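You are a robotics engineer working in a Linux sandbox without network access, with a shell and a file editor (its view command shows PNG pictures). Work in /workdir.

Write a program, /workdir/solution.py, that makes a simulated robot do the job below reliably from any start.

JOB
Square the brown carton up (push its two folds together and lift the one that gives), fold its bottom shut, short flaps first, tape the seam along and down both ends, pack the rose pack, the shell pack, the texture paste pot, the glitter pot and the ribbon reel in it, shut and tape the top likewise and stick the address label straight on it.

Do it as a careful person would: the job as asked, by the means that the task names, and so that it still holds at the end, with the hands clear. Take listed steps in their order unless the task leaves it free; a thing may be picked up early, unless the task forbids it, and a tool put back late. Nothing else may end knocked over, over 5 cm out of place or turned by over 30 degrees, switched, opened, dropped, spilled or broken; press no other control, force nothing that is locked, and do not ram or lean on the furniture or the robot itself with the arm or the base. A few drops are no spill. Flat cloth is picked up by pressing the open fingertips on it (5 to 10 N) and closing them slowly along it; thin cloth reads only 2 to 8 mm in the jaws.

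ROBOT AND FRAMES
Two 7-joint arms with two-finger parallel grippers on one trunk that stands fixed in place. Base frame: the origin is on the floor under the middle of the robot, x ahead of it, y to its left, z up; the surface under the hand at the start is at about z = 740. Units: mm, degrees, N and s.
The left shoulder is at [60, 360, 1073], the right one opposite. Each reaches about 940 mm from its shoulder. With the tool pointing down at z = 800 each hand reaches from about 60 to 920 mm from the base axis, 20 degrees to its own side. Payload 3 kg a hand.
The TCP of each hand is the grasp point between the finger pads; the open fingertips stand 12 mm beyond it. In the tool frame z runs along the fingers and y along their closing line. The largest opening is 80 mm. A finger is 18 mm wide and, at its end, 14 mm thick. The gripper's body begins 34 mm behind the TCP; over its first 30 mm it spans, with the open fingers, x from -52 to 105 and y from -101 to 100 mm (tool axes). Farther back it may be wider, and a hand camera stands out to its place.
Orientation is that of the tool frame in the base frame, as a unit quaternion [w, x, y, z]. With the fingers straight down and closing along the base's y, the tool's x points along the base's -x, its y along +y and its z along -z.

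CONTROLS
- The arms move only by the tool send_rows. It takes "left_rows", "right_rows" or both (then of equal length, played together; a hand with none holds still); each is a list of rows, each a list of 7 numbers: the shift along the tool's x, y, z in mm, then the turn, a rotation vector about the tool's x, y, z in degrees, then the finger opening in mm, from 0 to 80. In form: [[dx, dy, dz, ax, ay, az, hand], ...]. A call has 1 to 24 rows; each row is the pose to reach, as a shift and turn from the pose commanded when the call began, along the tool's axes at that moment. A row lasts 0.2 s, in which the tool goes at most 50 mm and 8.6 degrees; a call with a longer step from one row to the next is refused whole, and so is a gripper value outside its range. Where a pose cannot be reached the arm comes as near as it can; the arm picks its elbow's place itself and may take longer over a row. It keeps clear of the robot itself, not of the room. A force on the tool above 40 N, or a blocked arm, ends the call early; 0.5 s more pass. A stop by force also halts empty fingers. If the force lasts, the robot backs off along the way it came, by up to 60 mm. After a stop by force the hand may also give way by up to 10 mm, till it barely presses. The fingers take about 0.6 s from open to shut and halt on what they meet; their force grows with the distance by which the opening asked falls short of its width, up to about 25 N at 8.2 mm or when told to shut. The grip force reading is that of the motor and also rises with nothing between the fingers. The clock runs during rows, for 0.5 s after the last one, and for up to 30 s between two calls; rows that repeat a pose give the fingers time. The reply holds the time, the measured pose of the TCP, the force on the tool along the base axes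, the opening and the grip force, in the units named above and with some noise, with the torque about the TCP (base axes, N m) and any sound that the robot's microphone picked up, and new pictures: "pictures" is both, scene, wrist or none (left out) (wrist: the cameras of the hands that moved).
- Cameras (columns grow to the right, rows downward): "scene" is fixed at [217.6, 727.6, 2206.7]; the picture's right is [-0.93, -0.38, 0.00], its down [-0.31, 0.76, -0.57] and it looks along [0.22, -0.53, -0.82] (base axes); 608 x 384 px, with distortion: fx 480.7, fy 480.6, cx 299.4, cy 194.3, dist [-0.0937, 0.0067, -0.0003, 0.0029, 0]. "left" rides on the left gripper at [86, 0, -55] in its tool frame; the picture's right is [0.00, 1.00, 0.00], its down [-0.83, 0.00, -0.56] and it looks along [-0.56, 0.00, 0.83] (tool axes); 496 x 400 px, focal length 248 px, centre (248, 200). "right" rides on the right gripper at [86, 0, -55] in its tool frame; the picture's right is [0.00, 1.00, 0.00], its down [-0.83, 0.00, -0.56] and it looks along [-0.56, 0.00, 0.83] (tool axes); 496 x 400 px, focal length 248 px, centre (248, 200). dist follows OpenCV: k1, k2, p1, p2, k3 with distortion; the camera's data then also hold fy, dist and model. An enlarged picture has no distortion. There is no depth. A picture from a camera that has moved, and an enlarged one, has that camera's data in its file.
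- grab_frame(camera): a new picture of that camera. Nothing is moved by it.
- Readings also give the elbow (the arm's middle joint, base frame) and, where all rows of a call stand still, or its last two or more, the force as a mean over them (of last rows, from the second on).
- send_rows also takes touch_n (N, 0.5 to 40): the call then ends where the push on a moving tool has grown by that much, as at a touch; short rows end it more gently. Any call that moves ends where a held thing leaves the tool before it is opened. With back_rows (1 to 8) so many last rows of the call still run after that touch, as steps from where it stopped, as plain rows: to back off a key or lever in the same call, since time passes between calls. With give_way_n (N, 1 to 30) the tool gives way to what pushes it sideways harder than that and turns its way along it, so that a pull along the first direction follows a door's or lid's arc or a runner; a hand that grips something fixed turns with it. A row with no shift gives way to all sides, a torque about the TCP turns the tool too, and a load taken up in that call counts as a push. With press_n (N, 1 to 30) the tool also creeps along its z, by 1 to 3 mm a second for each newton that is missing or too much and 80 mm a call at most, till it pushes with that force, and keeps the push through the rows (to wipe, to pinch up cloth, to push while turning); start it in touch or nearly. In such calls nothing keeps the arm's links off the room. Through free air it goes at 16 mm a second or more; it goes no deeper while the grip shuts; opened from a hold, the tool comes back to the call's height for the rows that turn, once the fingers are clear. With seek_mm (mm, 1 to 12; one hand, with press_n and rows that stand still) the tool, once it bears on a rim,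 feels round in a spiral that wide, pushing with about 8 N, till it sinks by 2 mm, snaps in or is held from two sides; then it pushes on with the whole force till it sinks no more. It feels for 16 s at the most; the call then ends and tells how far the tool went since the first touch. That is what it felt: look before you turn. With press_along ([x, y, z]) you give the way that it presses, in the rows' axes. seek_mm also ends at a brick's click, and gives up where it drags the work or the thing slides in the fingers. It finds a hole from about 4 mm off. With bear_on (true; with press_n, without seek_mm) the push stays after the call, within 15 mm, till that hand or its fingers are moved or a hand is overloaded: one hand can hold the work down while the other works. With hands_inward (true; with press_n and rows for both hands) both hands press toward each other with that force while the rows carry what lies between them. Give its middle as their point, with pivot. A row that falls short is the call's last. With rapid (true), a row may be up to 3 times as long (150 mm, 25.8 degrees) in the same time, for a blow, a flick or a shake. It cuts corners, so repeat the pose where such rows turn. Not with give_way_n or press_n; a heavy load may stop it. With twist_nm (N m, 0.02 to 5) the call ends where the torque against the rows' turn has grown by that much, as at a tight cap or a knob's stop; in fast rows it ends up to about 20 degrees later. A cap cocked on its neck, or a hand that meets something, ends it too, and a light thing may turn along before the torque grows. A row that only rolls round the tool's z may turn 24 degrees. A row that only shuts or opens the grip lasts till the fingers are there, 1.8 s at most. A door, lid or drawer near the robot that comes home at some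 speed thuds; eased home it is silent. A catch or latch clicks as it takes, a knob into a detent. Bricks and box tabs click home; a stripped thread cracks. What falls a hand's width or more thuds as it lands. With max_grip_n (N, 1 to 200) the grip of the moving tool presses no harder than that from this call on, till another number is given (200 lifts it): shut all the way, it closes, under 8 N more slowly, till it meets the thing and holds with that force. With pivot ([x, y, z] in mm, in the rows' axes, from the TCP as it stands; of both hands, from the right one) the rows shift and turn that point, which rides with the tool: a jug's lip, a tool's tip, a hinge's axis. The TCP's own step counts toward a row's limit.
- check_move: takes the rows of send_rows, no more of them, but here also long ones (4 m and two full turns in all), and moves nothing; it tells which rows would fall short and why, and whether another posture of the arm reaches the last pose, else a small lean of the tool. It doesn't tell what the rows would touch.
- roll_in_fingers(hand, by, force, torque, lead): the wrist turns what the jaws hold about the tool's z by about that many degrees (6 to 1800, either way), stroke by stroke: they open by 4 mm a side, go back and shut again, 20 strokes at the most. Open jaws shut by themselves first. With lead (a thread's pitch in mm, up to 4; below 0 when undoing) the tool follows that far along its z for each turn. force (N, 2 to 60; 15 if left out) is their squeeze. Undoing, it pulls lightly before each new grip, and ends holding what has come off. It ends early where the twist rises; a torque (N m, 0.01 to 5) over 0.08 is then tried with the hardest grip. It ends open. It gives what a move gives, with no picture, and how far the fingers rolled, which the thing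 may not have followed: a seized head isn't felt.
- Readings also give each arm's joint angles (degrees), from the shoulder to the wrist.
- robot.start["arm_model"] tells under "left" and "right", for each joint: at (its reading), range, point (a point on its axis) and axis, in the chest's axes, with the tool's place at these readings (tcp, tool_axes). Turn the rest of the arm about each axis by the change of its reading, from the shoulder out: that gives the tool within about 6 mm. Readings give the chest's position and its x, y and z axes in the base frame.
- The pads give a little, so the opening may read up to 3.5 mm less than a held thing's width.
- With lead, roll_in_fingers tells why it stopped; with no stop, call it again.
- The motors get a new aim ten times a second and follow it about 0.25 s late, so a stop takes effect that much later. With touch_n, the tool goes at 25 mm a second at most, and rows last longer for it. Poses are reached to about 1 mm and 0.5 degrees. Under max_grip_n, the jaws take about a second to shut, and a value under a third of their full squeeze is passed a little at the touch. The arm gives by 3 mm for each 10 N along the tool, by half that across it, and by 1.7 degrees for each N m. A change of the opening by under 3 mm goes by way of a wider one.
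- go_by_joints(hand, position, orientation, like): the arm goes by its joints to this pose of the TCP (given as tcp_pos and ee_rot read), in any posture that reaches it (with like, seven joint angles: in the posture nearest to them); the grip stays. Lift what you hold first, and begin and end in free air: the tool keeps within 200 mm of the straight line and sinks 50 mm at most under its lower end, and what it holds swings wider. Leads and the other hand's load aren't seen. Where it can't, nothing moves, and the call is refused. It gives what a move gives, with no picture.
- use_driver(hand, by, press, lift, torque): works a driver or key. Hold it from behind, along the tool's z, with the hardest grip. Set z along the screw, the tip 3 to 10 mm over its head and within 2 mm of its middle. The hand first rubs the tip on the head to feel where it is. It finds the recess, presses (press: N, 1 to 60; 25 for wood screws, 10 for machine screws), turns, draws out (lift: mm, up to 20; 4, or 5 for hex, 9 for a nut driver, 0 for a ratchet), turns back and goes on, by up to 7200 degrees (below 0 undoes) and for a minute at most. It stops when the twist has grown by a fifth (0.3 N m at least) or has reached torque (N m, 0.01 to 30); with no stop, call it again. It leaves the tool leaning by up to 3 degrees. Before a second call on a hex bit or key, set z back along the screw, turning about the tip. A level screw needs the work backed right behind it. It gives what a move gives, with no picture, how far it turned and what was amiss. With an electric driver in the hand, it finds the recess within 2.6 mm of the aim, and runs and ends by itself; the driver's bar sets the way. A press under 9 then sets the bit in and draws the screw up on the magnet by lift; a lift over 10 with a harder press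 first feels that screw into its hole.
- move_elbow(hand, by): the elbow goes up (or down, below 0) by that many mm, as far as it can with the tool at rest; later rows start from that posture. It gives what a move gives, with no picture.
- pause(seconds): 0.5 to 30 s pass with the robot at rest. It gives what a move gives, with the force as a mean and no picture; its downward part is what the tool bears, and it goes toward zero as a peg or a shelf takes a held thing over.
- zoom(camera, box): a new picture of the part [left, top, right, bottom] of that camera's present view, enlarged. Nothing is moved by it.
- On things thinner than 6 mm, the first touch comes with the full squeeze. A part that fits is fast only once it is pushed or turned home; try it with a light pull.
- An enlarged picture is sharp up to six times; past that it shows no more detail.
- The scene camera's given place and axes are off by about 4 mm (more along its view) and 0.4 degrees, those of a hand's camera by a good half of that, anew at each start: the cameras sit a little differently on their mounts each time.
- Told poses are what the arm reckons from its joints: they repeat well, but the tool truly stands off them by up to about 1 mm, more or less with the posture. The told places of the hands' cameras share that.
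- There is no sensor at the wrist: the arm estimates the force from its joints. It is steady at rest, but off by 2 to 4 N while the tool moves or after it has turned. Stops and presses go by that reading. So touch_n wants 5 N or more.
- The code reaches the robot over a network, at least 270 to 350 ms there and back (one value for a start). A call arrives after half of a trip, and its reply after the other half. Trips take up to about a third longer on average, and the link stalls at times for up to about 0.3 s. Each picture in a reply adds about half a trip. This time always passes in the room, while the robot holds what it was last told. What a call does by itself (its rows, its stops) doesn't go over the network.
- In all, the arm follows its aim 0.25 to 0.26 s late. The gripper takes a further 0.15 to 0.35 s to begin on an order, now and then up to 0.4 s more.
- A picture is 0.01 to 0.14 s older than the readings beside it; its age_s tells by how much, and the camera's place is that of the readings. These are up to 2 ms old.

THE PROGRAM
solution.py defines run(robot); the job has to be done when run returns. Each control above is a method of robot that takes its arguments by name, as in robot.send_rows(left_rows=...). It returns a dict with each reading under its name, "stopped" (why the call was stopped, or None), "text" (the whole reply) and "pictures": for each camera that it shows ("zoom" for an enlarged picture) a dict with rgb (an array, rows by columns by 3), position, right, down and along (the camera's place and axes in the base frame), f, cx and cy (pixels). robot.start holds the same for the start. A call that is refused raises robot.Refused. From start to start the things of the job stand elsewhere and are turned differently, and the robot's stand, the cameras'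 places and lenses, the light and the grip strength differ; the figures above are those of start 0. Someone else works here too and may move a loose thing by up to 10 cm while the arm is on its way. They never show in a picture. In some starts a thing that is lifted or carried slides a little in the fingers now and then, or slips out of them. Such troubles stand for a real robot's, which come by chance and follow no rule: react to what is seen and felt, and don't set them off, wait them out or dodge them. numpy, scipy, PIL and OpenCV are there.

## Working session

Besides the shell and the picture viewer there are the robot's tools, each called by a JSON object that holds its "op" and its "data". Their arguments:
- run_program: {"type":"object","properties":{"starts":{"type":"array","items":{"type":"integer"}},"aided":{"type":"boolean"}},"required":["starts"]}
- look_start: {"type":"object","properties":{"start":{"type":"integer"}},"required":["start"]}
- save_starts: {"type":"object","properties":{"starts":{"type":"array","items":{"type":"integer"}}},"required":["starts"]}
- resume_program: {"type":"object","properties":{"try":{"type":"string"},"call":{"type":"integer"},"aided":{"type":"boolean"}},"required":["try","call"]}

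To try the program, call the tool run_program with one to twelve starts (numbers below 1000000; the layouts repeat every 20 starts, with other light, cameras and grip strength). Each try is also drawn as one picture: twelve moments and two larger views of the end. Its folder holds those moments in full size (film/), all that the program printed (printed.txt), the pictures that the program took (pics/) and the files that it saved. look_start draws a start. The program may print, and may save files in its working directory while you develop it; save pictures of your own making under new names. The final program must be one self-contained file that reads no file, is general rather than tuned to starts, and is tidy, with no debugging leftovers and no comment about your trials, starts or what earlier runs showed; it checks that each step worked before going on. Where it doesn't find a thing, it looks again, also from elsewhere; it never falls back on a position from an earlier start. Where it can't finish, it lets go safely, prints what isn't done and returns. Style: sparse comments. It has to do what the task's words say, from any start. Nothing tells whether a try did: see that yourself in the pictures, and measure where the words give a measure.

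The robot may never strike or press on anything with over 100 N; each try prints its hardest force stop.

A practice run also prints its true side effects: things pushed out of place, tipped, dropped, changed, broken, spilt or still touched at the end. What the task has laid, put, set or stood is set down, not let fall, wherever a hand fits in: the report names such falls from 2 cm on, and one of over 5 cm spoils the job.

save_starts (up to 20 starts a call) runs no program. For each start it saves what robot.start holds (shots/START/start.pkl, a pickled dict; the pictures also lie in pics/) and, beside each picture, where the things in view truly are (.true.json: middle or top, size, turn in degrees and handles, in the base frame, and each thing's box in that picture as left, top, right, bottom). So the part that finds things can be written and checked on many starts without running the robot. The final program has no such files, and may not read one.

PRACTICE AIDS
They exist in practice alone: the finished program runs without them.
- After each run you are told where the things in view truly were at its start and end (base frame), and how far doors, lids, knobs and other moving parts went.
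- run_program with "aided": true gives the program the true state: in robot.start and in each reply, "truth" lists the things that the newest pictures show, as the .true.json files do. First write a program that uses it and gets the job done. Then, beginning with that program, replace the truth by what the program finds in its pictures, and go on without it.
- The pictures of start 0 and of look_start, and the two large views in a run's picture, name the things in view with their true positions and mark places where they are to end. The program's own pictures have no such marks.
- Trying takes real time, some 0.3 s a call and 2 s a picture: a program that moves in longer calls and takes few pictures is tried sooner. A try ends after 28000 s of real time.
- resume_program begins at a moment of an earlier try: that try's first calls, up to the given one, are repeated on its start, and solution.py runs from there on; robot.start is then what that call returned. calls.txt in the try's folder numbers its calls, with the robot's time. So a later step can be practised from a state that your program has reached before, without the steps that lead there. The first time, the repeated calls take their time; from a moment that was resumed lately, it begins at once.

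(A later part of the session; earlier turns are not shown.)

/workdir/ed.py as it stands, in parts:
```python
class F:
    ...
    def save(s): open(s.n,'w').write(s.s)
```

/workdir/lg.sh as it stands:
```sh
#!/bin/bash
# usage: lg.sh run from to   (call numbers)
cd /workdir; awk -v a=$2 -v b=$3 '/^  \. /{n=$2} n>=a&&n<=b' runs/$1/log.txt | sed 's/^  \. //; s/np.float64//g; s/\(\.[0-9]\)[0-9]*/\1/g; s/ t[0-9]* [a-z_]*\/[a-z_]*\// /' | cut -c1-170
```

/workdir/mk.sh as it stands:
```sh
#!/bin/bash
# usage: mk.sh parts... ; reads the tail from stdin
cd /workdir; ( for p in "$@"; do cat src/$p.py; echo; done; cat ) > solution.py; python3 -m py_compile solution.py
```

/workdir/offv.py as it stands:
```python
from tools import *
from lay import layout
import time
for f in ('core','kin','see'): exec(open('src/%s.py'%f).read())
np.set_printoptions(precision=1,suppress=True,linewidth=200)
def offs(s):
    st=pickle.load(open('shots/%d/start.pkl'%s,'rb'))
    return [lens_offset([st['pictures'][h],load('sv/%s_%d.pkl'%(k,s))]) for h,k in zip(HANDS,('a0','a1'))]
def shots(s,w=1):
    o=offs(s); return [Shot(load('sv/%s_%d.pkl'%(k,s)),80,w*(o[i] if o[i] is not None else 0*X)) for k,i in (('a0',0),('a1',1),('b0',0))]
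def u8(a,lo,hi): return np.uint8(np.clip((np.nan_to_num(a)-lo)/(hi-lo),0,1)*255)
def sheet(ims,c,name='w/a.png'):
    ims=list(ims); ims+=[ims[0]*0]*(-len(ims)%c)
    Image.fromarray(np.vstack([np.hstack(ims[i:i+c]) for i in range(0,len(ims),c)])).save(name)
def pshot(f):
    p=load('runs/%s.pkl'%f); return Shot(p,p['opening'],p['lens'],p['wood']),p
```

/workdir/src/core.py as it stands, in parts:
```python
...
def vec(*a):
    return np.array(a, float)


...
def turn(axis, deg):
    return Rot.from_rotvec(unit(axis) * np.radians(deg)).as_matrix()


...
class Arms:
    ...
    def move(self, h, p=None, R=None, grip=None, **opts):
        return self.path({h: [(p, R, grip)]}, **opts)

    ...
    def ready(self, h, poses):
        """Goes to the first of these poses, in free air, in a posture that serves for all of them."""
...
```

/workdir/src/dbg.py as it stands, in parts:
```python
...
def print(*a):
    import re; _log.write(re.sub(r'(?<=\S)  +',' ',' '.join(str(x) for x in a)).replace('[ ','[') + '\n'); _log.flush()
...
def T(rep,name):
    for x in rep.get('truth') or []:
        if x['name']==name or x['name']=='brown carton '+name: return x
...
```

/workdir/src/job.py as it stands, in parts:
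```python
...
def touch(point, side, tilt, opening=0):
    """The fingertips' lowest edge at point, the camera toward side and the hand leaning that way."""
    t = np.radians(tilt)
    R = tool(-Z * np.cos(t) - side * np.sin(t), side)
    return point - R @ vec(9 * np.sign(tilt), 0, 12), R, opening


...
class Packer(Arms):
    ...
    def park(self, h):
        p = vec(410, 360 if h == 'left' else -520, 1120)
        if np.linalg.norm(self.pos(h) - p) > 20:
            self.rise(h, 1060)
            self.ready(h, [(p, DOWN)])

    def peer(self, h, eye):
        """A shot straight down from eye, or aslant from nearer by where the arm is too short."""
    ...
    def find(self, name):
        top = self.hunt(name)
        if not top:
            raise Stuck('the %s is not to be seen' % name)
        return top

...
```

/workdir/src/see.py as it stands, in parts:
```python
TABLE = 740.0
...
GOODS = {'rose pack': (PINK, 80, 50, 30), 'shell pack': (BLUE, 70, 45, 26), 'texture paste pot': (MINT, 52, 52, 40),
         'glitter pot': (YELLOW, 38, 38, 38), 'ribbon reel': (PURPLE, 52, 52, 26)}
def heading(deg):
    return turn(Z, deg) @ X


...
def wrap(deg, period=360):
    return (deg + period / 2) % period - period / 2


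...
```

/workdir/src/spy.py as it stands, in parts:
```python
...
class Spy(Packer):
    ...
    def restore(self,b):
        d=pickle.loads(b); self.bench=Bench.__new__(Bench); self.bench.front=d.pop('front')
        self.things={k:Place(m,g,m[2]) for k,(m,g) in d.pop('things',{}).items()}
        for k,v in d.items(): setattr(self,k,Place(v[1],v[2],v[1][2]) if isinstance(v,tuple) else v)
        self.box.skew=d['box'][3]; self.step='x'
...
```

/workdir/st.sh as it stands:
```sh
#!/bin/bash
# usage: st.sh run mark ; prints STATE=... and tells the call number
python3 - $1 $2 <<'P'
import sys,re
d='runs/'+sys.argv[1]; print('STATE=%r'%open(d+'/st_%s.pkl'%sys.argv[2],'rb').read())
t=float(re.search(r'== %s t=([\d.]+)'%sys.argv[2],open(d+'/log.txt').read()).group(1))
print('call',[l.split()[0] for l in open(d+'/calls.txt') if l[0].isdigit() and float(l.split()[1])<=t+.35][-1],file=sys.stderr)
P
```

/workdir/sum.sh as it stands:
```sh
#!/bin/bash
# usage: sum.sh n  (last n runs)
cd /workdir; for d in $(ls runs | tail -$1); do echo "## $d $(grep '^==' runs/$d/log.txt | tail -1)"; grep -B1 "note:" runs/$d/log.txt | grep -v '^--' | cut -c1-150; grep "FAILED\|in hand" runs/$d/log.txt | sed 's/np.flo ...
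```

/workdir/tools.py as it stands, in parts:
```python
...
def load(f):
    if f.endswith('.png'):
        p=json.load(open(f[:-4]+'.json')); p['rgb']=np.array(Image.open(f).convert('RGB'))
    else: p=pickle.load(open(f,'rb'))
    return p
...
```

{"op": "run_program", "data": {"starts": [203,204,205,207,208,209], "aided": true}}

```text
start 203: the program ran to its end; ended at 1042 s after 424 calls; force stops 1, the hardest at 40 N; side effects: shell pack was let fall 3 cm into its place; picture: runs/068_start203/film.png
truly, at the start (base frame, mm): brown carton middle [622.0, -297.0, 742.0], turned -95.0 degrees; rose pack middle [668.0, -13.0, 761.0], turned 109.0 degrees; brown carton inside top [578.0, -294.0, 813.0], turned -95.0 degrees; shell pack middle [629.0, 100.0, 759.0], turned 109.0 degrees; texture paste pot middle [590.0, -61.0, 766.0], turned 109.0 degrees; glitter pot middle [564.0, 14.0, 765.0], turned 109.0 degrees; ribbon reel middle [537.0, 90.0, 759.0], turned 109.0 degrees; address label middle [778.0, 11.0, 815.0], turned -103.0 degrees; brown carton back bottom flap middle [524.0, -430.0, 751.0], turned to 0.0 degrees (shut 90.0, open 0.0); brown carton back wall middle [610.0, -437.0, 751.0], turned to 178.0 degrees (shut 90.0, open 0.0); brown carton front bottom flap middle [536.0, -290.0, 742.0], turned to 0.0 degrees (shut 90.0, open 0.0); brown carton left bottom flap middle [542.0, -260.0, 748.0], turned to 0.0 degrees (shut 90.0, open 0.0); brown carton left wall middle [625.0, -267.0, 748.0], turned to 2.0 degrees (shut 90.0, open 0.0); brown carton back top flap middle [696.0, -444.0, 751.0], turned to 0.0 degrees (shut 90.0, open 0.0); brown carton front top flap middle [708.0, -305.0, 742.0], turned to 0.0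 degrees (shut 90.0, open 0.0); brown carton left top flap middle [707.0, -274.0, 748.0], turned to 0.0 degrees (shut 90.0, open 0.0)
truly, at the end (base frame, mm): brown carton middle [572.0, -379.0, 792.0], turned -165.0 degrees; address label middle [546.0, -278.0, 845.0], turned -75.0 degrees; brown carton right top flap middle [487.0, -326.0, 839.0], turned to 89.9 degrees (shut 90.0, open 0.0); brown carton front top flap middle [563.0, -345.0, 843.0], turned to 90.2 degrees (shut 90.0, open 0.0); brown carton right wall middle [453.0, -336.0, 792.0], turned to 87.7 degrees (shut 90.0, open 0.0); brown carton back top flap middle [540.0, -276.0, 843.0], turned to 90.2 degrees (shut 90.0, open 0.0); brown carton left top flap middle [616.0, -295.0, 839.0], turned to 89.9 degrees (shut 90.0, open 0.0); brown carton back wall middle [531.0, -242.0, 792.0], turned to 92.3 degrees (shut 90.0, open 0.0)
truly, parts that move: brown carton back bottom flap turns from 90 (shut) to 0 (open) degrees: 0 at the start, -2.1 to 90.3 on the way, 90 at the end; brown carton back wall turns from 90 (shut) to 0 (open) degrees: 178 at the start, 45 to 178 on the way, 92.3 at the end; brown carton front bottom flap turns from 90 (shut) to 0 (open) degrees: 0 at the start, -0.3 to 90.3 on the way, 90 at the end; brown carton left bottom flap turns from 90 (shut) to 0 (open) degrees: 0 at the start, 0 to 113.6 on the way, 89.7 at the end; brown carton left wall turns from 90 (shut) to 0 (open) degrees: 2 at the start, 2 to 135 on the way, 87.7 at the end; brown carton back top flap turns from 90 (shut) to 0 (open) degrees: 0 at the start, -97.4 to 90.3 on the way, 90.2 at the end; brown carton front top flap turns from 90 (shut) to 0 (open) degrees: 0 at the start, -97.7 to 90.3 on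 the way, 90.2 at the end; brown carton left top flap turns from 90 (shut) to 0 (open) degrees: 0 at the start, -0.7 to 110.5 on the way, 89.9 at the end

start 204: the program ran to its end; ended at 683 s after 277 calls; force stops 1, the hardest at 40 N; side effects: none; picture: runs/068_start204/film.png
truly, at the start (base frame, mm): brown carton middle [600.0, -112.0, 742.0], turned -103.0 degrees; rose pack middle [568.0, 290.0, 761.0], turned -93.0 degrees; brown carton inside top [556.0, -101.0, 813.0], turned -103.0 degrees; shell pack middle [561.0, 170.0, 759.0], turned -93.0 degrees; texture paste pot middle [659.0, 305.0, 766.0], turned -93.0 degrees; glitter pot middle [654.0, 225.0, 765.0], turned -93.0 degrees; ribbon reel middle [650.0, 145.0, 759.0], turned -93.0 degrees; address label middle [785.0, 159.0, 815.0], turned -81.0 degrees; brown carton back wall middle [567.0, -248.0, 751.0], turned to 178.0 degrees (shut 90.0, open 0.0); brown carton back top flap middle [651.0, -268.0, 751.0], turned to 0.0 degrees (shut 90.0, open 0.0); brown carton back bottom flap middle [483.0, -228.0, 751.0], turned to 0.0 degrees (shut 90.0, open 0.0); brown carton front top flap middle [684.0, -132.0, 742.0], turned to 0.0 degrees (shut 90.0, open 0.0); brown carton left wall middle [607.0, -82.0, 748.0], turned to 2.0 degrees (shut 90.0, open 0.0); brown carton left top flap middle [687.0, -101.0, 748.0], turned to 0.0 degrees (shut 90.0, open 0.0); brown carton front bottom flap middle [516.0, -92.0, 742.0], turned to 0.0 degrees (shut 90.0, open 0.0); brown carton left bottom flap middle [527.0, -63.0, 748.0], turned to 0.0 degrees (shut 90.0, open 0.0)
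truly, at the end (base frame, mm): brown carton middle [573.0, -260.0, 792.0], turned -170.0 degrees; rose pack middle [512.0, -203.0, 762.0], turned -169.0 degrees; brown carton inside top [560.0, -190.0, 748.0], turned -170.0 degrees; shell pack middle [607.0, -188.0, 760.0], turned 7.0 degrees; texture paste pot middle [612.0, -184.0, 793.0], turned 8.0 degrees; glitter pot middle [750.0, 154.0, 758.0], turned -74.0 degrees; ribbon reel middle [650.0, 145.0, 759.0], turned -93.0 degrees; address label middle [785.0, 159.0, 815.0], turned -81.0 degrees; brown carton front top flap middle [578.0, -287.0, 866.0], turned to -50.3 degrees (shut 90.0, open 0.0); folded teal t-shirt middle [995.0, 755.0, 771.0], turned -89.0 degrees; brown carton right top flap middle [458.0, -209.0, 875.0], turned to 1.4 degrees (shut 90.0, open 0.0); folded teal t-shirt middle [998.0, 759.0, 750.0], turned -91.0 degrees
truly, parts that move: brown carton back wall turns from 90 (shut) to 0 (open) degrees: 178 at the start, 45 to 178 on the way, 92.4 at the end; brown carton back top flap turns from 90 (shut) to 0 (open) degrees: 0 at the start, -97.3 to 2.5 on the way, -49.5 at the end; brown carton back bottom flap turns from 90 (shut) to 0 (open) degrees: 0 at the start, -1.5 to 90.3 on the way, 90 at the end; brown carton front top flap turns from 90 (shut) to 0 (open) degrees: 0 at the start, -98.7 to 2.2 on the way, -50.3 at the end; brown carton left wall turns from 90 (shut) to 0 (open) degrees: 2 at the start, 2 to 135 on the way, 87.6 at the end; brown carton left top flap turns from 90 (shut) to 0 (open) degrees: 0 at the start, 0 to 0 on the way, 0 at the end; brown carton front bottom flap turns from 90 (shut) to 0 (open) degrees: 0 at the start, -1.1 to 90.3 on the way, 90.1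 at the end; brown carton left bottom flap turns from 90 (shut) to 0 (open) degrees: 0 at the start, 0 to 113.7 on the way, 89.7 at the end

start 205: the program ran to its end; ended at 1008 s after 406 calls; force stops 0; side effects: rose pack was let fall 3 cm into its place; picture: runs/068_start205/film.png
truly, at the start (base frame, mm): rose pack middle [539.0, 110.0, 761.0], turned 93.0 degrees; brown carton inside top [452.0, -285.0, 813.0], turned -84.0 degrees; shell pack middle [532.0, 230.0, 759.0], turned 93.0 degrees; texture paste pot middle [450.0, 86.0, 766.0], turned 93.0 degrees; glitter pot middle [446.0, 166.0, 765.0], turned 93.0 degrees; ribbon reel middle [441.0, 246.0, 759.0], turned 93.0 degrees; address label middle [682.0, 38.0, 815.0], turned -81.0 degrees; label feeder middle [720.0, 44.0, 777.0], turned -81.0 degrees; brown carton left bottom flap middle [412.0, -259.0, 748.0], turned to 0.0 degrees (shut 90.0, open 0.0); brown carton front bottom flap middle [411.0, -289.0, 742.0], turned to 0.0 degrees (shut 90.0, open 0.0); brown carton left wall middle [494.0, -251.0, 748.0], turned to 2.0 degrees (shut 90.0, open 0.0); brown carton back bottom flap middle [424.0, -428.0, 751.0], turned to 0.0 degrees (shut 90.0, open 0.0); brown carton back wall middle [510.0, -420.0, 751.0], turned to 178.0 degrees (shut 90.0, open 0.0); order board middle [491.0, 168.0, 743.0], turned 93.0 degrees; brown carton right bottom flap middle [431.0, -458.0, 744.0], turned to -0.0 degrees (shut 90.0, open 0.0); brown carton left top flap middle [576.0, -243.0, 748.0], turned to 0.0 degrees (shut 90.0, open 0.0)
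truly, at the end (base frame, mm): brown carton middle [565.0, -263.0, 792.0], turned -168.0 degrees; address label middle [537.0, -163.0, 845.0], turned -78.0 degrees; teal tape gun middle [598.0, -633.0, 769.0], turned -9.0 degrees; brown carton right top flap middle [482.0, -206.0, 839.0], turned to 89.9 degrees (shut 90.0, open 0.0); brown carton front top flap middle [557.0, -228.0, 843.0], turned to 90.2 degrees (shut 90.0, open 0.0); order board middle [491.0, 168.0, 743.0], turned 93.0 degrees; brown carton right wall middle [447.0, -215.0, 792.0], turned to 87.4 degrees (shut 90.0, open 0.0)
truly, parts that move: brown carton left bottom flap turns from 90 (shut) to 0 (open) degrees: 0 at the start, 0 to 112.6 on the way, 89.7 at the end; brown carton front bottom flap turns from 90 (shut) to 0 (open) degrees: 0 at the start, -0.3 to 90.3 on the way, 90 at the end; brown carton left wall turns from 90 (shut) to 0 (open) degrees: 2 at the start, 2 to 135 on the way, 87.4 at the end; brown carton back bottom flap turns from 90 (shut) to 0 (open) degrees: 0 at the start, -1.5 to 90.3 on the way, 90 at the end; brown carton back wall turns from 90 (shut) to 0 (open) degrees: 178 at the start, 45 to 178 on the way, 92.6 at the end; brown carton right bottom flap turns from 90 (shut) to 0 (open) degrees: -0 at the start, -0 to 113.2 on the way, 89.7 at the end; brown carton left top flap turns from 90 (shut) to 0 (open) degrees: 0 at the start, -0.3 to 110.4 on the way, 89.9 at the end; brown carton back top flap turns from 90 (shut) to 0 (open) degrees: 0 at the start, -97 to 90.3 on the way, 90.2 at the end

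start 207: the program ran to its end; ended at 952 s after 388 calls; force stops 0; side effects: rose pack was let fall 3 cm into its place; picture: runs/068_start207/film.png
truly, at the start (base frame, mm): rose pack middle [438.0, 238.0, 761.0], turned -86.0 degrees; brown carton inside top [474.0, -142.0, 813.0], turned -89.0 degrees; shell pack middle [448.0, 118.0, 759.0], turned -86.0 degrees; texture paste pot middle [526.0, 265.0, 766.0], turned -86.0 degrees; glitter pot middle [533.0, 185.0, 765.0], turned -86.0 degrees; ribbon reel middle [539.0, 105.0, 759.0], turned -86.0 degrees; address label middle [641.0, 83.0, 815.0], turned -66.0 degrees; brown carton back top flap middle [606.0, -280.0, 751.0], turned to 0.0 degrees (shut 90.0, open 0.0); brown carton front top flap middle [605.0, -140.0, 742.0], turned to 0.0 degrees (shut 90.0, open 0.0); brown carton back wall middle [520.0, -281.0, 751.0], turned to 178.0 degrees (shut 90.0, open 0.0); brown carton left top flap middle [600.0, -110.0, 748.0], turned to 0.0 degrees (shut 90.0, open 0.0); brown carton left wall middle [518.0, -111.0, 748.0], turned to 2.0 degrees (shut 90.0, open 0.0); brown carton right top flap middle [603.0, -310.0, 744.0], turned to -0.0 degrees (shut 90.0, open 0.0); brown carton right wall middle [520.0, -312.0, 744.0], turned to 2.0 degrees (shut 90.0, open 0.0); brown carton back bottom flap middle [434.0, -282.0, 751.0], turned to 0.0 degrees (shut 90.0, open 0.0); brown carton front bottom flap middle [432.0, -142.0, 742.0], turned to 0.0 degrees (shut 90.0, open 0.0)
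truly, at the end (base frame, mm): brown carton middle [557.0, -264.0, 792.0], turned -167.0 degrees; address label middle [533.0, -162.0, 845.0], turned -76.0 degrees; teal tape gun middle [566.0, -587.0, 769.0], turned 10.0 degrees; brown carton right top flap middle [473.0, -209.0, 839.0], turned to 89.9 degrees (shut 90.0, open 0.0); brown carton front top flap middle [549.0, -230.0, 843.0], turned to 90.2 degrees (shut 90.0, open 0.0); order board middle [488.0, 181.0, 743.0], turned -86.0 degrees; brown carton right wall middle [439.0, -219.0, 792.0], turned to 87.6 degrees (shut 90.0, open 0.0)
truly, parts that move: brown carton back top flap turns from 90 (shut) to 0 (open) degrees: 0 at the start, -97.9 to 90.3 on the way, 90.2 at the end; brown carton front top flap turns from 90 (shut) to 0 (open) degrees: 0 at the start, -98.1 to 90.3 on the way, 90.2 at the end; brown carton back wall turns from 90 (shut) to 0 (open) degrees: 178 at the start, 45 to 178 on the way, 92.4 at the end; brown carton left top flap turns from 90 (shut) to 0 (open) degrees: 0 at the start, -0.9 to 110.4 on the way, 89.9 at the end; brown carton left wall turns from 90 (shut) to 0 (open) degrees: 2 at the start, 2 to 135 on the way, 87.6 at the end; brown carton right top flap turns from 90 (shut) to 0 (open) degrees: -0 at the start, -1.5 to 109.6 on the way, 89.9 at the end; brown carton right wall turns from 90 (shut) to 0 (open) degrees: 2 at the start, 2 to 135 on the way, 87.6 at the end; brown carton back bottom flap turns from 90 (shut) to 0 (open) degrees: 0 at the start, -1.5 to 90.3 on the way, 90 at the end

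start 208: the program ran to its end; ended at 386 s after 153 calls; force stops 0; side effects: ck carton is still touched; ck carton back is still touched; ck label is still touched; picture: runs/068_start208/film.png
truly, at the start (base frame, mm): brown carton middle [534.0, -247.0, 742.0], turned -66.0 degrees; rose pack middle [498.0, 27.0, 761.0], turned 74.0 degrees; brown carton inside top [494.0, -266.0, 813.0], turned -66.0 degrees; shell pack middle [532.0, 142.0, 759.0], turned 74.0 degrees; texture paste pot middle [406.0, 33.0, 766.0], turned 74.0 degrees; glitter pot middle [428.0, 110.0, 765.0], turned 74.0 degrees; ribbon reel middle [451.0, 187.0, 759.0], turned 74.0 degrees; address label middle [661.0, 60.0, 815.0], turned -111.0 degrees; brown carton left bottom flap middle [447.0, -254.0, 748.0], turned to 0.0 degrees (shut 90.0, open 0.0); label feeder middle [696.0, 46.0, 777.0], turned -111.0 degrees; brown carton front bottom flap middle [456.0, -283.0, 742.0], turned to 0.0 degrees (shut 90.0, open 0.0); brown carton left wall middle [522.0, -220.0, 748.0], turned to 2.0 degrees (shut 90.0, open 0.0); brown carton back bottom flap middle [513.0, -410.0, 751.0], turned to 0.0 degrees (shut 90.0, open 0.0); brown carton left top flap middle [597.0, -186.0, 748.0], turned to 0.0 degrees (shut 90.0, open 0.0); brown carton back wall middle [592.0, -375.0, 751.0], turned to 178.0 degrees (shut 90.0, open 0.0); brown carton front top flap middle [613.0, -212.0, 742.0], turned to 0.0 degrees (shut 90.0, open 0.0)
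truly, at the end (base frame, mm): brown carton middle [570.0, -271.0, 792.0], turned -168.0 degrees; rose pack middle [498.0, 27.0, 761.0], turned 74.0 degrees; texture paste pot middle [406.0, 33.0, 766.0], turned 74.0 degrees; glitter pot middle [428.0, 110.0, 765.0], turned 74.0 degrees; brown carton back wall middle [534.0, -131.0, 796.0], turned to 92.7 degrees (shut 90.0, open 0.0); brown carton back top flap middle [535.0, -134.0, 882.0], turned to 0.5 degrees (shut 90.0, open 0.0); brown carton front top flap middle [570.0, -272.0, 879.0], turned to 1.0 degrees (shut 90.0, open 0.0); brown carton right wall middle [452.0, -221.0, 794.0], turned to 87.3 degrees (shut 90.0, open 0.0); brown carton right top flap middle [453.0, -224.0, 877.0], turned to 0.1 degrees (shut 90.0, open 0.0); brown carton left top flap middle [652.0, -182.0, 877.0], turned to 0.0 degrees (shut 90.0, open 0.0); order board middle [472.0, 97.0, 743.0], turned 74.0 degrees; label feeder middle [695.0, 51.0, 777.0], turned -115.0 degrees; teal tape gun middle [588.0, -581.0, 769.0], turned 13.0 degrees; carton leaflet middle [886.0, -311.0, 873.0], turned -94.0 degrees
truly, parts that move: brown carton left bottom flap turns from 90 (shut) to 0 (open) degrees: 0 at the start, 0 to 113.8 on the way, 89.9 at the end; brown carton front bottom flap turns from 90 (shut) to 0 (open) degrees: 0 at the start, -0.9 to 90.3 on the way, 90.2 at the end; brown carton left wall turns from 90 (shut) to 0 (open) degrees: 2 at the start, 2 to 135 on the way, 87.3 at the end; brown carton back bottom flap turns from 90 (shut) to 0 (open) degrees: 0 at the start, -1.7 to 90.3 on the way, 90.1 at the end; brown carton left top flap turns from 90 (shut) to 0 (open) degrees: 0 at the start, 0 to 0 on the way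, 0 at the end; brown carton back wall turns from 90 (shut) to 0 (open) degrees: 178 at the start, 45 to 178 on the way, 92.7 at the end; brown carton front top flap turns from 90 (shut) to 0 (open) degrees: 0 at the start, -0.3 to 3 on the way, 1 at the end; brown carton back top flap turns from 90 (shut) to 0 (open) degrees: 0 at the start, 0 to 2.9 on the way, 0.5 at the end

start 209: the program ran to its end; ended at 74 s after 40 calls; force stops 3, the hardest at 40 N; side effects: ck carton is still touched; ck carton right is still touched; ck carton back is still touched; ck carton left is still touched; picture: runs/068_start209/film.png
truly, at the start (base frame, mm): rose pack middle [529.0, 378.0, 761.0], turned -93.0 degrees; brown carton inside top [516.0, -176.0, 813.0], turned -59.0 degrees; shell pack middle [522.0, 259.0, 759.0], turned -93.0 degrees; texture paste pot middle [620.0, 394.0, 766.0], turned -93.0 degrees; glitter pot middle [615.0, 314.0, 765.0], turned -93.0 degrees; ribbon reel middle [611.0, 234.0, 759.0], turned -93.0 degrees; address label middle [735.0, 169.0, 815.0], turned -79.0 degrees; order board middle [570.0, 316.0, 743.0], turned -93.0 degrees; brown carton left wall middle [539.0, -127.0, 748.0], turned to 2.0 degrees (shut 90.0, open 0.0); brown carton left bottom flap middle [468.0, -169.0, 748.0], turned to 0.0 degrees (shut 90.0, open 0.0); brown carton left top flap middle [610.0, -85.0, 748.0], turned to 0.0 degrees (shut 90.0, open 0.0); brown carton front bottom flap middle [480.0, -197.0, 742.0], turned to 0.0 degrees (shut 90.0, open 0.0); brown carton front top flap middle [629.0, -109.0, 742.0], turned to 0.0 degrees (shut 90.0, open 0.0); brown carton back wall middle [626.0, -274.0, 751.0], turned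 to 178.0 degrees (shut 90.0, open 0.0); label feeder middle [772.0, 176.0, 777.0], turned -79.0 degrees; brown carton back bottom flap middle [551.0, -318.0, 751.0], turned to 0.0 degrees (shut 90.0, open 0.0)
truly, at the end (base frame, mm): brown carton middle [529.0, -110.0, 745.0], turned -91.0 degrees; brown carton inside top [484.0, -107.0, 817.0], turned -91.0 degrees; brown carton right wall middle [525.0, -277.0, 770.0], turned to 16.5 degrees (shut 90.0, open 0.0); brown carton back wall middle [525.0, -243.0, 792.0], turned to 163.5 degrees (shut 90.0, open 0.0); brown carton left wall middle [529.0, -76.0, 768.0], turned to 16.5 degrees (shut 90.0, open 0.0); brown carton right bottom flap middle [442.0, -275.0, 770.0], turned to -0.0 degrees (shut 90.0, open 0.0); brown carton back top flap middle [612.0, -245.0, 792.0], turned to 0.0 degrees (shut 90.0, open 0.0); brown carton left top flap middle [612.0, -78.0, 768.0], turned to 0.0 degrees (shut 90.0, open 0.0); brown carton back bottom flap middle [439.0, -241.0, 792.0], turned to 0.0 degrees (shut 90.0, open 0.0); brown carton left bottom flap middle [447.0, -74.0, 768.0], turned to 0.0 degrees (shut 90.0, open 0.0); brown carton front top flap middle [615.0, -112.0, 745.0], turned to 0.1 degrees (shut 90.0, open 0.0); brown carton front bottom flap middle [442.0, -108.0, 745.0], turned to 0.1 degrees (shut 90.0, open 0.0); teal tape gun middle [637.0, -475.0, 769.0], turned 0.0 degrees; order board middle [570.0, 316.0, 743.0], turned -93.0 degrees; carton leaflet middle [906.0, -164.0, 873.0], turned -99.0 degrees
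truly, parts that move: brown carton left wall turns from 90 (shut) to 0 (open) degrees: 2 at the start, 2 to 17.3 on the way, 16.5 at the end; brown carton left bottom flap turns from 90 (shut) to 0 (open) degrees: 0 at the start, 0 to 0 on the way, 0 at the end; brown carton left top flap turns from 90 (shut) to 0 (open) degrees: 0 at the start, 0 to 0 on the way, 0 at the end; brown carton front bottom flap turns from 90 (shut) to 0 (open) degrees: 0 at the start, 0 to 0.1 on the way, 0.1 at the end; brown carton front top flap turns from 90 (shut) to 0 (open) degrees: 0 at the start, 0 to 0.1 on the way, 0.1 at the end; brown carton back wall turns from 90 (shut) to 0 (open) degrees: 178 at the start, 162.7 to 178 on the way, 163.5 at the end; brown carton back bottom flap turns from 90 (shut) to 0 (open) degrees: 0 at the start, 0 to 0 on the way, 0 at the end; brown carton back top flap turns from 90 (shut) to 0 (open) degrees: 0 at the start, 0 to 0 on the way, 0 at the end
```

```bash
cd /workdir; ./sum.sh 6; python3 - $(ls runs | tail -6) < tails.py
```

```text
## 068_start203 == label t=1037.6
  . 32 t66 square:752 | l [541 -218 756] F[2 2 2] w23.8 | r [538 -444 900] F[-1 -1 0] w40.3
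   note: stopped in row 7 (left hand): the force on the tool passed its limit at 40 N (the readings are from after the stop); the commanded pose is no
  . 221 t548 take/park/rise:618 | l [626 -60 1052] F[1 -2 0] w79.6
   note: left hand out of reach, approached as far as the arm can: row 2 (row 2: the arm is stretched; short by 8.0 mm and 0.0 degrees)
    in hand ((1.1), (1.0)) (array([-29.6, 17.4, 1.2]), 91) grip 30.4
    in hand ((1.6), (-1.1)) (array([-29.1, 16.2, -0.7]), 91) grip 30.2
## 068_start204 == paste t=562.5
  . 27 t53 square:752 | l [542 -86 754] F[0 5 1] w23.8 | r [522 -398 818] F[-2 -4 2] w62.6
   note: stopped in row 5 (left hand): the force on the tool passed its limit at 40 N (the readings are from after the stop); the commanded pose is no
  . 234 t587 pack/take:1100 | l [654 229 938] F[0 2 0] w17.0
   note: stopped in row 7 (left hand): the held thing left the tool; the commanded pose is now the measured one
    in hand ((1.0), (-0.5)) (array([-27.7, 17.3, -0.8]), 91) grip 43.0
FAILED glitter Stuck('the glitter pot is out of reach') pack:1121/take:1078/plan_pick:1073
## 068_start205 == label t=1002.8
    in hand ((0.3), (-0.3)) (array([-27.1, 17. , 0.9]), 91) grip 35.6
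    in hand ((1.0), (0.6)) (array([-26.6, 17.3, 1.9]), 91) grip 36.3
## 068_start207 == label t=947.1
    in hand ((1.1), (-0.1)) (array([-28.3, 17. , -0.1]), 91) grip 26.8
    in hand ((0.9), (-0.3)) (array([-28.4, 17.5, -1. ]), 91) grip 26.6
## 068_start208 == tape1 t=318.4
  . 150 t384 turn_over/tip_over/both:774 | l [531 -115 822] F[-5 4 0] w49.7 | r [571 -288 816] F[1 0 -2] w50.0
   note: the left forearm leant on something, up to 42 N
   note: hardest press of base, trunk or arm so far: 37 N
   note: stopped in row 3 (left hand): the arm was blocked (forearm on something outside); the commanded pose is now the measured one
    in hand ((1.7), (1.0)) (array([-27.4, 17.3, 0.8]), 92) grip 39.0
FAILED flip Stuck('stopped in row 3 (left hand): the arm was blocked (forearm on something outside); the commanded pose is now the measured one') turn_over:989/tip_over:788/both:774/path:141/play:115
## 068_start209 == slide t=45.2
  . 35 t69 square:752 | l [535 1 753] F[-3 7 3] w24.3 | r [527 -314 804] F[1 -5 1] w63.7
   note: stopped in row 3 (left hand): the force on the tool passed its limit at 40 N (the readings are from after the stop); the commanded pose is no
  . 36 t70 square:752 | l [536 1 753] F[-1 4 0] w24.6 | r [528 -313 808] F[2 -5 1] w63.4
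   note: stopped in row 3 (left hand): the force on the tool passed its limit at 40 N (the readings are from after the stop); the commanded pose is no
  . 37 t72 square:752 | l [535 0 753] F[-2 6 2] w24.3 | r [528 -313 812] F[1 -5 0] w63.7
   note: stopped in row 3 (left hand): the force on the tool passed its limit at 40 N (the readings are from after the stop); the commanded pose is no
FAILED square Stuck('stopped in row 3 (left hand): the force on the tool passed its limit at 40 N (the readings are from after the stop); the commanded pose is now the measured one') square:752/path:1
068_start203: tape1 near 62mm(1.17) tape1 far 64mm(1.01) tape2 near 100mm(0.98) tape2 far 100mm(1.13) label [ 3.3 33.7] -0.1 deg
068_start204: tape1 near 64mm(1.08) tape1 far 62mm(1.06)
068_start205: tape1 near 63mm(1.12) tape1 far 64mm(0.71) tape2 near 100mm(1.02) tape2 far 100mm(0.95) label [-2.8 32. ] -0.2 deg
068_start207: tape1 near 63mm(1.08) tape1 far 62mm(0.98) tape2 near 100mm(0.93) tape2 far 100mm(0.96) label [ 2.7 33.6] -0.3 deg
068_start208: tape1 near 63mm(1.08) tape1 far 64mm(0.98)
068_start209:
```

```bash
cd /workdir && ./lg.sh 068_start208 134 151; ./lg.sh 068_start204 230 277 | grep -v "ready:\|rise:" | head -30; python3 - <<'E'
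from PIL import Image
a=Image.open('runs/068_start208/f0scene.png').crop((100,40,480,340)); b=Image.open('runs/068_start204/f0scene.png').crop((100,84,400,384)); c=Image.open('runs/068_start204/f0left.png').resize((372,300))
o=Image.new('RGB',(1052,300)); o.paste(a,(0,0)); o.paste(b,(380,0)); o.paste(c,(680,0)); o.save('w/a.png')
E
```

```text
134 jump:153 JUMP | l [518 -36 1067] F[-5 3 2] w59.8
135 both:774 | l [530 -91 860] F[-3 4 0] w49.7 | r [569 -292 858] F[0 0 0] w50.0
136 both:774 | l [533 -106 860] F[-3 11 1] w49.7 | r [566 -279 860] F[3 -7 -2] w50.0
137 both:774 | l [546 -111 923] F[-3 11 0] w49.7 | r [553 -287 923] F[1 -6 1] w50.0
138 both:774 | l [548 -113 867] F[-4 13 2] w49.7 | r [550 -289 867] F[1 -6 0] w50.0
139 both:774 | l [549 -113 859] F[-4 12 8] w49.3 | r [550 -290 859] F[-1 -9 5] w50.4
140 both:774 | l [547 -42 1058] F[-4 3 -1] w49.7 | r [553 -358 1057] F[1 0 -2] w50.0
141 ready:166 | l [411 360 1119] F[-4 3 -1] w49.7
142 ready:166 | r [574 -200 1102] F[-1 0 -2] w79.8
  p18 right turn_over/see_box/see_box
    moved address label [661. 60. 815.] -> [660. 67. 815.] -115.0 0 [814.0, 816.0]
     w142 true [550. -201. 843.] az 91 up 0.0 th 87 kb=90 lb=90 fb=90 ERR [-34.2 -4.3] -89.9 skew 0.5
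144 ready:166 | r [528 -364 1067] F[1 0 -1] w79.8
145 ready:166 | l [523 -47 1066] F[-4 2 1] w49.7
146 both:774 | l [524 -100 842] F[-3 3 -1] w49.7 | r [530 -309 843] F[1 -2 -1] w50.0
147 both:774 | l [525 -116 841] F[-5 12 3] w49.3 | r [530 -293 842] F[1 -6 1] w50.0
148 both:774 | l [528 -114 883] F[-6 9 0] w50.0 | r [565 -287 883] F[4 -3 -1] w50.0
149 both:774 | l [528 -114 824] F[-7 10 2] w50.0 | r [570 -287 825] F[4 -3 -1] w50.0
150 both:774 | l [531 -115 822] F[-5 4 0] w49.7 | r [571 -288 816] F[1 0 -2] w50.0
   note: the left forearm leant on something, up to 42 N
   note: hardest press of base, trunk or arm so far: 37 N
   note: stopped in row 3 (left hand): the arm was blocked (forearm on something outside); the commanded pose is now the measured one
FAILED flip Stuck('stopped in row 3 (left hand): the arm was blocked (forearm on something outside); the commanded pose is now the measured one') turn_over:989/tip_over:7
      true [552. -201. 794.] az -168 up -1.0 th 87 kb=90 lb=90 fb=90 
      true [552. -201. 794.] az -168 up -1.0 th 87 kb=90 fb=90 
      true [552. -201. 794.] az -168 up -1.0 th 87 
230 t578 pack/take:1089 | l [658 219 797] F[-1 0 -1] w0.0
231 t580 pack/take:1092 | l [654 229 810] F[-1 0 0] w51.6
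232 t582 pack/take:1093 | l [654 229 784] F[2 2 1] w51.6
233 t585 pack/take:1095 | l [654 229 784] F[2 2 1] w36.7
234 t587 pack/take:1100 | l [654 229 938] F[0 2 0] w17.0
   note: stopped in row 7 (left hand): the held thing left the tool; the commanded pose is now the measured one
  p32 right pack/see_spread/see_box/see_box
    moved glitter pot [654. 225. 765.] -> [750. 154. 758.] -74.0 88 [733.0, 784.0]
     w253 true [559. -192. 792.] az -169 up -1.0 th 88 lb=90 kt=-50 ft=-50 ERR [-0.2 1.1] 0.0 skew 2.5
  p33 left pack/take/find/hunt
  p34 left pack/take/find/hunt
247 t615 pack/take:1083 | l [496 -109 870] F[2 4 4] w79.9
  p35 left pack/take
  p36 left pack/take/find/hunt
    moved rose pack [515. -207. 762.] -> [512. -203. 762.] -169.0 0 [747.0, 777.0]
253 t627 pack/take:1083 | l [470 -199 879] F[0 6 21] w79.9
  p37 left pack/take
  p38 right pack/take/find/hunt
  p39 left pack/take/find/hunt
  p40 left pack/take/find/hunt
  p41 left pack/take/find/hunt
  p42 left pack/take/find/hunt
270 t663 pack/take:1083 | l [656 653 870] F[1 3 0] w79.9
  p43 left pack/take
  p44 left pack/take/find/hunt
FAILED glitter Stuck('the glitter pot is out of reach') pack:1121/take:1078/plan_pick:1073
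```

View /workdir/w/a.png

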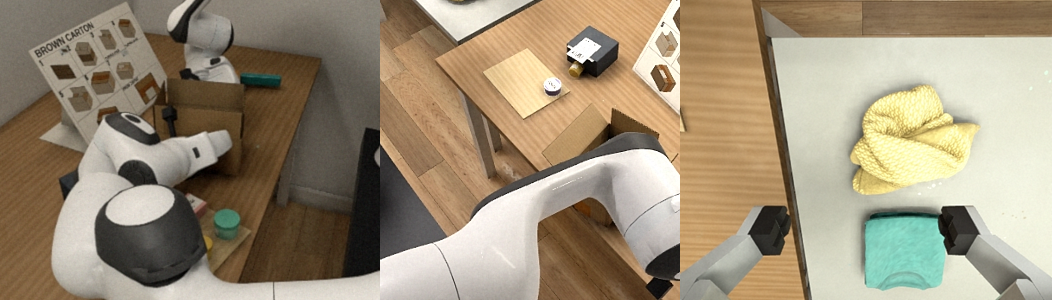

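```bash
cd /workdir && for f in $(grep -l "left the tool" runs/*/log.txt); do echo $f; grep -B1 -A3 "left the tool" $f | grep -v "still pressing\|^--\|note:\|  p[0-9]" | cut -c1-125 | head -6; done 2>/dev/null | tail -42
```

```text
runs/010_start5/log.txt
    kw=93 lw=87 rw=87 kbf=0 lbf=0 rbf=-0 fbf=0 ktf=0 ltf=0 rtf=-0 ftf=0 | carton [500.0, -312.0, 742.0] y-84.0 t0 | carton in
 t=68 | r p[507.5 -370.4 879.4] F[0.4 0.7 5.2] w40.8
    kw=74 lw=106 rw=106 kbf=0 lbf=0 rbf=-0 fbf=0 ktf=0 ltf=0 rtf=-0 ftf=0 | carton [500.0, -310.0, 742.0] y-84.0 t0 | carton 
 t=71 | r p[501.7 -331.2 853.6] F[-0.3 0.9 3.9] w40.5
runs/020_start5/log.txt
    carton [514.5 -284. 861.2] az 8.5 bottom dir [-0. 0. 100.] th 90 kb=43 lb=86 rb=86 fb=33
gun p [556.2 -640.3 941.2] F [-0.2, 1.5, 3.0] M [-0.46, -0.04, -0.12] w 0.0 21.7
 t=240 | l p[444.9 -294.5 1037.6] F[0.8 0.7 1. ] w0.0 q[54 38 16 73 -36 67 88] | r p[556.5 -640.2 939.5] F[0.4 1.9 2.2] w0.0 
 p [443.5 -294.7 954.3] F [-1.0, 0.4, 4.7] M [-0.23, -0.18, 0.64] w 80.1 0.0
runs/061_start110/log.txt
  . 107 t246 tape/use_gun/take_gun:867 | r [588 -604 895] F[-2 0 1] w0.0
  . 108 t248 use_gun/take_gun/rise:598 | r [588 -603 1057] F[-4 -3 0] w0.0
  . 109 t250 use_gun/take_gun/ready:150 | r [570 -602 1039] F[-3 -2 0] w79.6
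  . 110 t252 tape/use_gun/take_gun:855 | r [570 -602 920] F[-3 -2 1] w79.6
runs/062_start110/log.txt
  . 269 t637 pack/stow:1091 | r [566 50 1014] F[2 -3 -1] w0.0
  . 270 t638 see_box/peer/rise:605 | r [567 50 1043] F[3 -1 -2] w0.0
  . 271 t641 see_box/peer/ready:155 | r [609 -270 1042] F[-3 -3 -3] w79.8
runs/062_start115/log.txt
  . 154 t364 tape/use_gun/take_gun:885 | r [488 -655 944] F[-2 -1 1] w0.0
  . 155 t366 use_gun/take_gun/rise:605 | r [488 -654 1060] F[0 -1 0] w0.0
  . 156 t367 use_gun/take_gun/ready:155 | r [471 -656 1038] F[-1 -1 -1] w80.1
  . 157 t369 tape/use_gun/take_gun:873 | r [470 -656 920] F[2 0 0] w80.1
runs/068_start204/log.txt
  . 234 t587 pack/take:1100 | l [654 229 938] F[0 2 0] w17.0
  . 235 t589 see_spread/park/rise:618 | l [655 229 1058] F[1 2 -1] w0.0
  . 236 t592 see_spread/park/ready:166 | l [410 360 1119] F[-1 1 3] w0.0
  . 237 t595 see_box/peer/ready:166 | r [613 -192 1043] F[-1 1 0] w79.9
```

```bash
cd /workdir && ./lg.sh 062_start110 264 275 | grep -v "ready:\|rise:\|still" | cut -c1-140; ./lg.sh 061_start110 104 112 | grep "moved\|take_gun:86"; ./lg.sh 062_start115 152 160 | grep "moved\|take_gun:88"; python3 - <<'E'
from PIL import Image
import pickle,numpy as np
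p=pickle.load(open('runs/068_start204/p33.pkl','rb')); a=Image.fromarray(np.uint8(p['rgb']))
p=pickle.load(open('runs/068_start204/p31.pkl','rb')); b=Image.fromarray(np.uint8(p['rgb']))
p=pickle.load(open('runs/068_start205/p23.pkl','rb')); c=Image.fromarray(np.uint8(p['rgb'])); print(p['by'])
o=Image.new('RGB',(1488,400)); o.paste(a,(0,0)); o.paste(b,(496,0)); o.paste(c,(992,0)); o.save('w/a.png')
E
```

```text
264 t628 pack/take:1076 | r [572 58 797] F[-1 -2 1] w0.0
265 t630 pack/take:1079 | r [566 51 809] F[0 -1 2] w51.9
266 t632 pack/take:1080 | r [566 52 783] F[1 -2 -2] w51.9
267 t634 pack/take:1082 | r [566 52 784] F[1 -3 -2] w36.3
268 t636 pack/take:1087 | r [566 50 1014] F[0 -1 -3] w0.0 heard: thud
269 t637 pack/stow:1091 | r [566 50 1014] F[2 -3 -1] w0.0
   note: stopped in row 1 (right hand): the held thing left the tool; the commanded pose is now the measured one
  p40 right pack/see_spread/see_box/see_box
    moved glitter pot [567. 53. 765.] -> [568. 48. 765.] -88.0 0 [746.0, 784.0]
  p41 right pack/see_spread/see_box/see_box
104 take_gun:862 | r [574 -603 770] F[-1 -1 1] w24.6
105 take_gun:863 | r [588 -603 770] F[-3 -1 -1] w24.5
106 take_gun:864 | r [587 -603 770] F[-2 -1 -1] w21.9
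107 take_gun:867 | r [588 -604 895] F[-2 0 1] w0.0
    moved teal tape gun [607. -586. 769.] -> [616. -593. 769.] -3.0 0 [740.0, 798.0]
152 take_gun:881 | r [488 -654 768] F[-1 0 1] w24.9
153 take_gun:882 | r [488 -654 768] F[0 -1 0] w22.1
154 take_gun:885 | r [488 -655 944] F[-2 -1 1] w0.0
    moved teal tape gun [506. -635. 769.] -> [520. -667. 769.] 19.0 0 [740.0, 798.0]
['pack', 'take']
```

View /workdir/w/a.png

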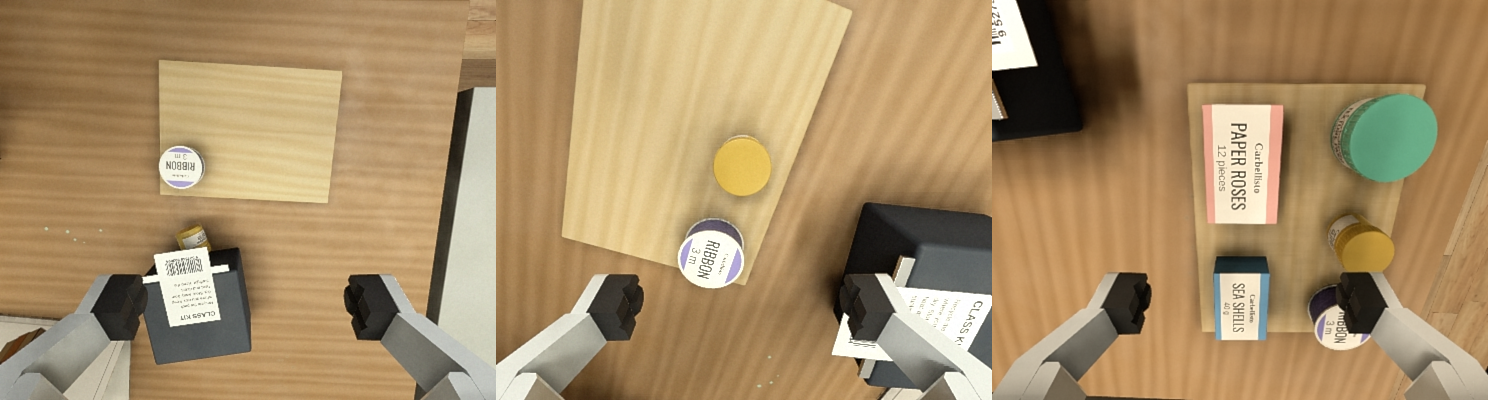

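```bash
cd /workdir && cat > w/tumble.py <<'E'
def tumble(A,name,to,deg,t1=55,roll=0,z=None):
    h='left'; top=A.find(name); L,W,H=GOODS[name][1:]
    side=heading(wrap(top.deg-180,180)+180) if 'pack' in name else -X
    R=touch(Z,side,-25)[1]; p=top.mid-14*Z-12*R[:,2]
    A.park('right'); A.ready(h,[(p+120*Z,R),(p,R)]); A.move(h,p+40*Z,R,W+14); A.move(h,p,touch_n=10); A.move(h,grip=0,hold=2,max_grip_n=19)
    A.move(h,p+130*Z); s2=heading(deg); R2=turn(s2,roll)@touch(Z,s2,t1)[1]
    c=R.T@(top.mid-H/2*Z-p); q=vec(*to,TABLE+(z or L/2+6))-R2@c
    A.ready(h,[(q+130*Z,R2),(q,R2)]); A.move(h,q+15*Z,speed=100); A.move(h,q,touch_n=8); A.move(h,grip=80,hold=3); A.move(h,q+150*Z)
def run(robot):
    A=Spy(robot); A.restore(STATE)
    for a in (('texture paste pot',(420,-20),150),('glitter pot',(540,-10),200),('ribbon reel',(660,330),180),('rose pack',(640,190),180,85,0,65),('shell pack',(450,380),180,-25,-70,95)):
        try: tumble(A,*a)
        except Stuck as e: print(a,e)
    for eye in ((540,170,1170),(420,-20,1040),(540,-10,1040),(660,330,1040),(660,190,1040),(450,380,1040)):
        keep_=A.peer('left',vec(*eye))
E
(./st.sh 068_start205 spread; cat w/tumble.py) | ./mk.sh core kin see job dbg spy
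```

```text
call 173
```

{"op": "resume_program", "data": {"try": "068_start205", "call": 173, "aided": true}}

```text
start 205: the program ran to its end; ended at 612 s after 75 calls; force stops 1, the hardest at 40 N; side effects: ck glitter was dropped, not set down; ck flowers was dropped, not set down; ck shells was dropped, not set down; rose pack was let fall 19 cm into its place; shell pack was let fall 7 cm into its place; glitter pot was let fall 22 cm into its place; picture: runs/069_start205/film.png
truly, at the start (base frame, mm): rose pack middle [539.0, 110.0, 761.0], turned 93.0 degrees; brown carton inside top [452.0, -285.0, 813.0], turned -84.0 degrees; shell pack middle [532.0, 230.0, 759.0], turned 93.0 degrees; texture paste pot middle [450.0, 86.0, 766.0], turned 93.0 degrees; glitter pot middle [446.0, 166.0, 765.0], turned 93.0 degrees; ribbon reel middle [441.0, 246.0, 759.0], turned 93.0 degrees; address label middle [682.0, 38.0, 815.0], turned -81.0 degrees; label feeder middle [720.0, 44.0, 777.0], turned -81.0 degrees; brown carton left bottom flap middle [412.0, -259.0, 748.0], turned to 0.0 degrees (shut 90.0, open 0.0); brown carton front bottom flap middle [411.0, -289.0, 742.0], turned to 0.0 degrees (shut 90.0, open 0.0); brown carton left wall middle [494.0, -251.0, 748.0], turned to 2.0 degrees (shut 90.0, open 0.0); brown carton back bottom flap middle [424.0, -428.0, 751.0], turned to 0.0 degrees (shut 90.0, open 0.0); brown carton back wall middle [510.0, -420.0, 751.0], turned to 178.0 degrees (shut 90.0, open 0.0); order board middle [491.0, 168.0, 743.0], turned 93.0 degrees; brown carton right bottom flap middle [431.0, -458.0, 744.0], turned to -0.0 degrees (shut 90.0, open 0.0); brown carton left top flap middle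 [576.0, -243.0, 748.0], turned to 0.0 degrees (shut 90.0, open 0.0)
truly, at the end (base frame, mm): brown carton middle [555.0, -213.0, 894.0], turned -169.0 degrees; rose pack middle [667.0, 218.0, 755.0], turned -9.0 degrees; brown carton inside top [559.0, -232.0, 812.0], turned -169.0 degrees; shell pack middle [446.0, 405.0, 753.0], turned -158.0 degrees; texture paste pot middle [381.0, -74.0, 766.0], turned -117.0 degrees; glitter pot middle [465.0, 30.0, 759.0], turned 120.0 degrees; ribbon reel middle [655.0, 335.0, 766.0], turned 90.0 degrees; order board middle [491.0, 168.0, 743.0], turned 93.0 degrees; brown carton front bottom flap middle [562.0, -249.0, 844.0], turned to 90.2 degrees (shut 90.0, open 0.0); brown carton right bottom flap middle [491.0, -247.0, 809.0], turned to 89.8 degrees (shut 90.0, open 0.0); teal tape gun middle [599.0, -631.0, 769.0], turned -9.0 degrees; brown carton right wall middle [447.0, -211.0, 826.0], turned to 87.4 degrees (shut 90.0, open 0.0); brown carton front top flap middle [543.0, -153.0, 943.0], turned to -48.6 degrees (shut 90.0, open 0.0); label feeder middle [720.0, 45.0, 777.0], turned -81.0 degrees
truly, parts that move: brown carton left bottom flap turns from 90 (shut) to 0 (open) degrees: 0 at the start, 0 to 112.6 on the way, 89.8 at the end; brown carton front bottom flap turns from 90 (shut) to 0 (open) degrees: 0 at the start, -0.3 to 90.3 on the way, 90.2 at the end; brown carton left wall turns from 90 (shut) to 0 (open) degrees: 2 at the start, 2 to 135 on the way, 87.4 at the end; brown carton back bottom flap turns from 90 (shut) to 0 (open) degrees: 0 at the start, -1.5 to 90.3 on the way, 90.1 at the end; brown carton back wall turns from 90 (shut) to 0 (open) degrees: 178 at the start, 45 to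 178 on the way, 92.6 at the end; brown carton right bottom flap turns from 90 (shut) to 0 (open) degrees: -0 at the start, -0 to 113.2 on the way, 89.8 at the end; brown carton left top flap turns from 90 (shut) to 0 (open) degrees: 0 at the start, 0 to 0 on the way, 0 at the end; brown carton back top flap turns from 90 (shut) to 0 (open) degrees: 0 at the start, -97 to 2.7 on the way, -46.4 at the end
```

```bash
cd /workdir && d=runs/069_start205; grep -v "^  \. \|^  p[0-9]" $d/log.txt | cut -c1-120 | tail; tail -1 $d/calls.txt; ls $d/p*.pkl | tail -1; python3 - <<'E'
from PIL import Image
import pickle,numpy as np,glob
fs=sorted(glob.glob('runs/069_start205/p*.pkl'))[-6:]
o=Image.new('RGB',(1096,400))
for i,f in enumerate(fs):
    a=Image.fromarray(np.uint8(pickle.load(open(f,'rb'))['rgb']))
    if i==0: o.paste(a,(0,0))
    else: o.paste(a.crop((168,76,328,236)).resize((200,200),Image.BICUBIC),(496+200*((i-1)%3),200*((i-1)//3)))
o.save('w/a.png')
E
```

```text
   note: stopped in row 6 (left hand): the force on the tool passed its limit at 40 N (the readings are from after the s
('glitter pot', (540, -10), 200) stopped in row 6 (left hand): the force on the tool passed its limit at 40 N (the readi
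    moved texture paste pot [421. -11. 766.] -> [381. -74. 766.] -117.0 88 [729.0, 802.0]
    moved glitter pot [446. 166. 765.] -> [465. 30. 759.] 120.0 180 [740.0, 778.0]
   note: left hand out of reach, approached as far as the arm can: row 1 (row 1: joint 5 at its end (1 is at the shoulde
    moved ribbon reel [441. 246. 759.] -> [655. 335. 766.] 90.0 90 [734.0, 797.0]
   note: left hand out of reach, approached as far as the arm can: row 16 (row 16: joint 5, 7 at its end (1 is at the sh
('rose pack', (640, 190), 180, 85, 0, 65) a pose is out of reach
    moved rose pack [539. 110. 761.] -> [667. 218. 755.] -9.0 180 [740.0, 770.0]
    moved shell pack [532. 230. 759.] -> [446. 405. 753.] -158.0 0 [740.0, 766.0]
246 611.5 s grab_frame
runs/069_start205/p11.pkl
```

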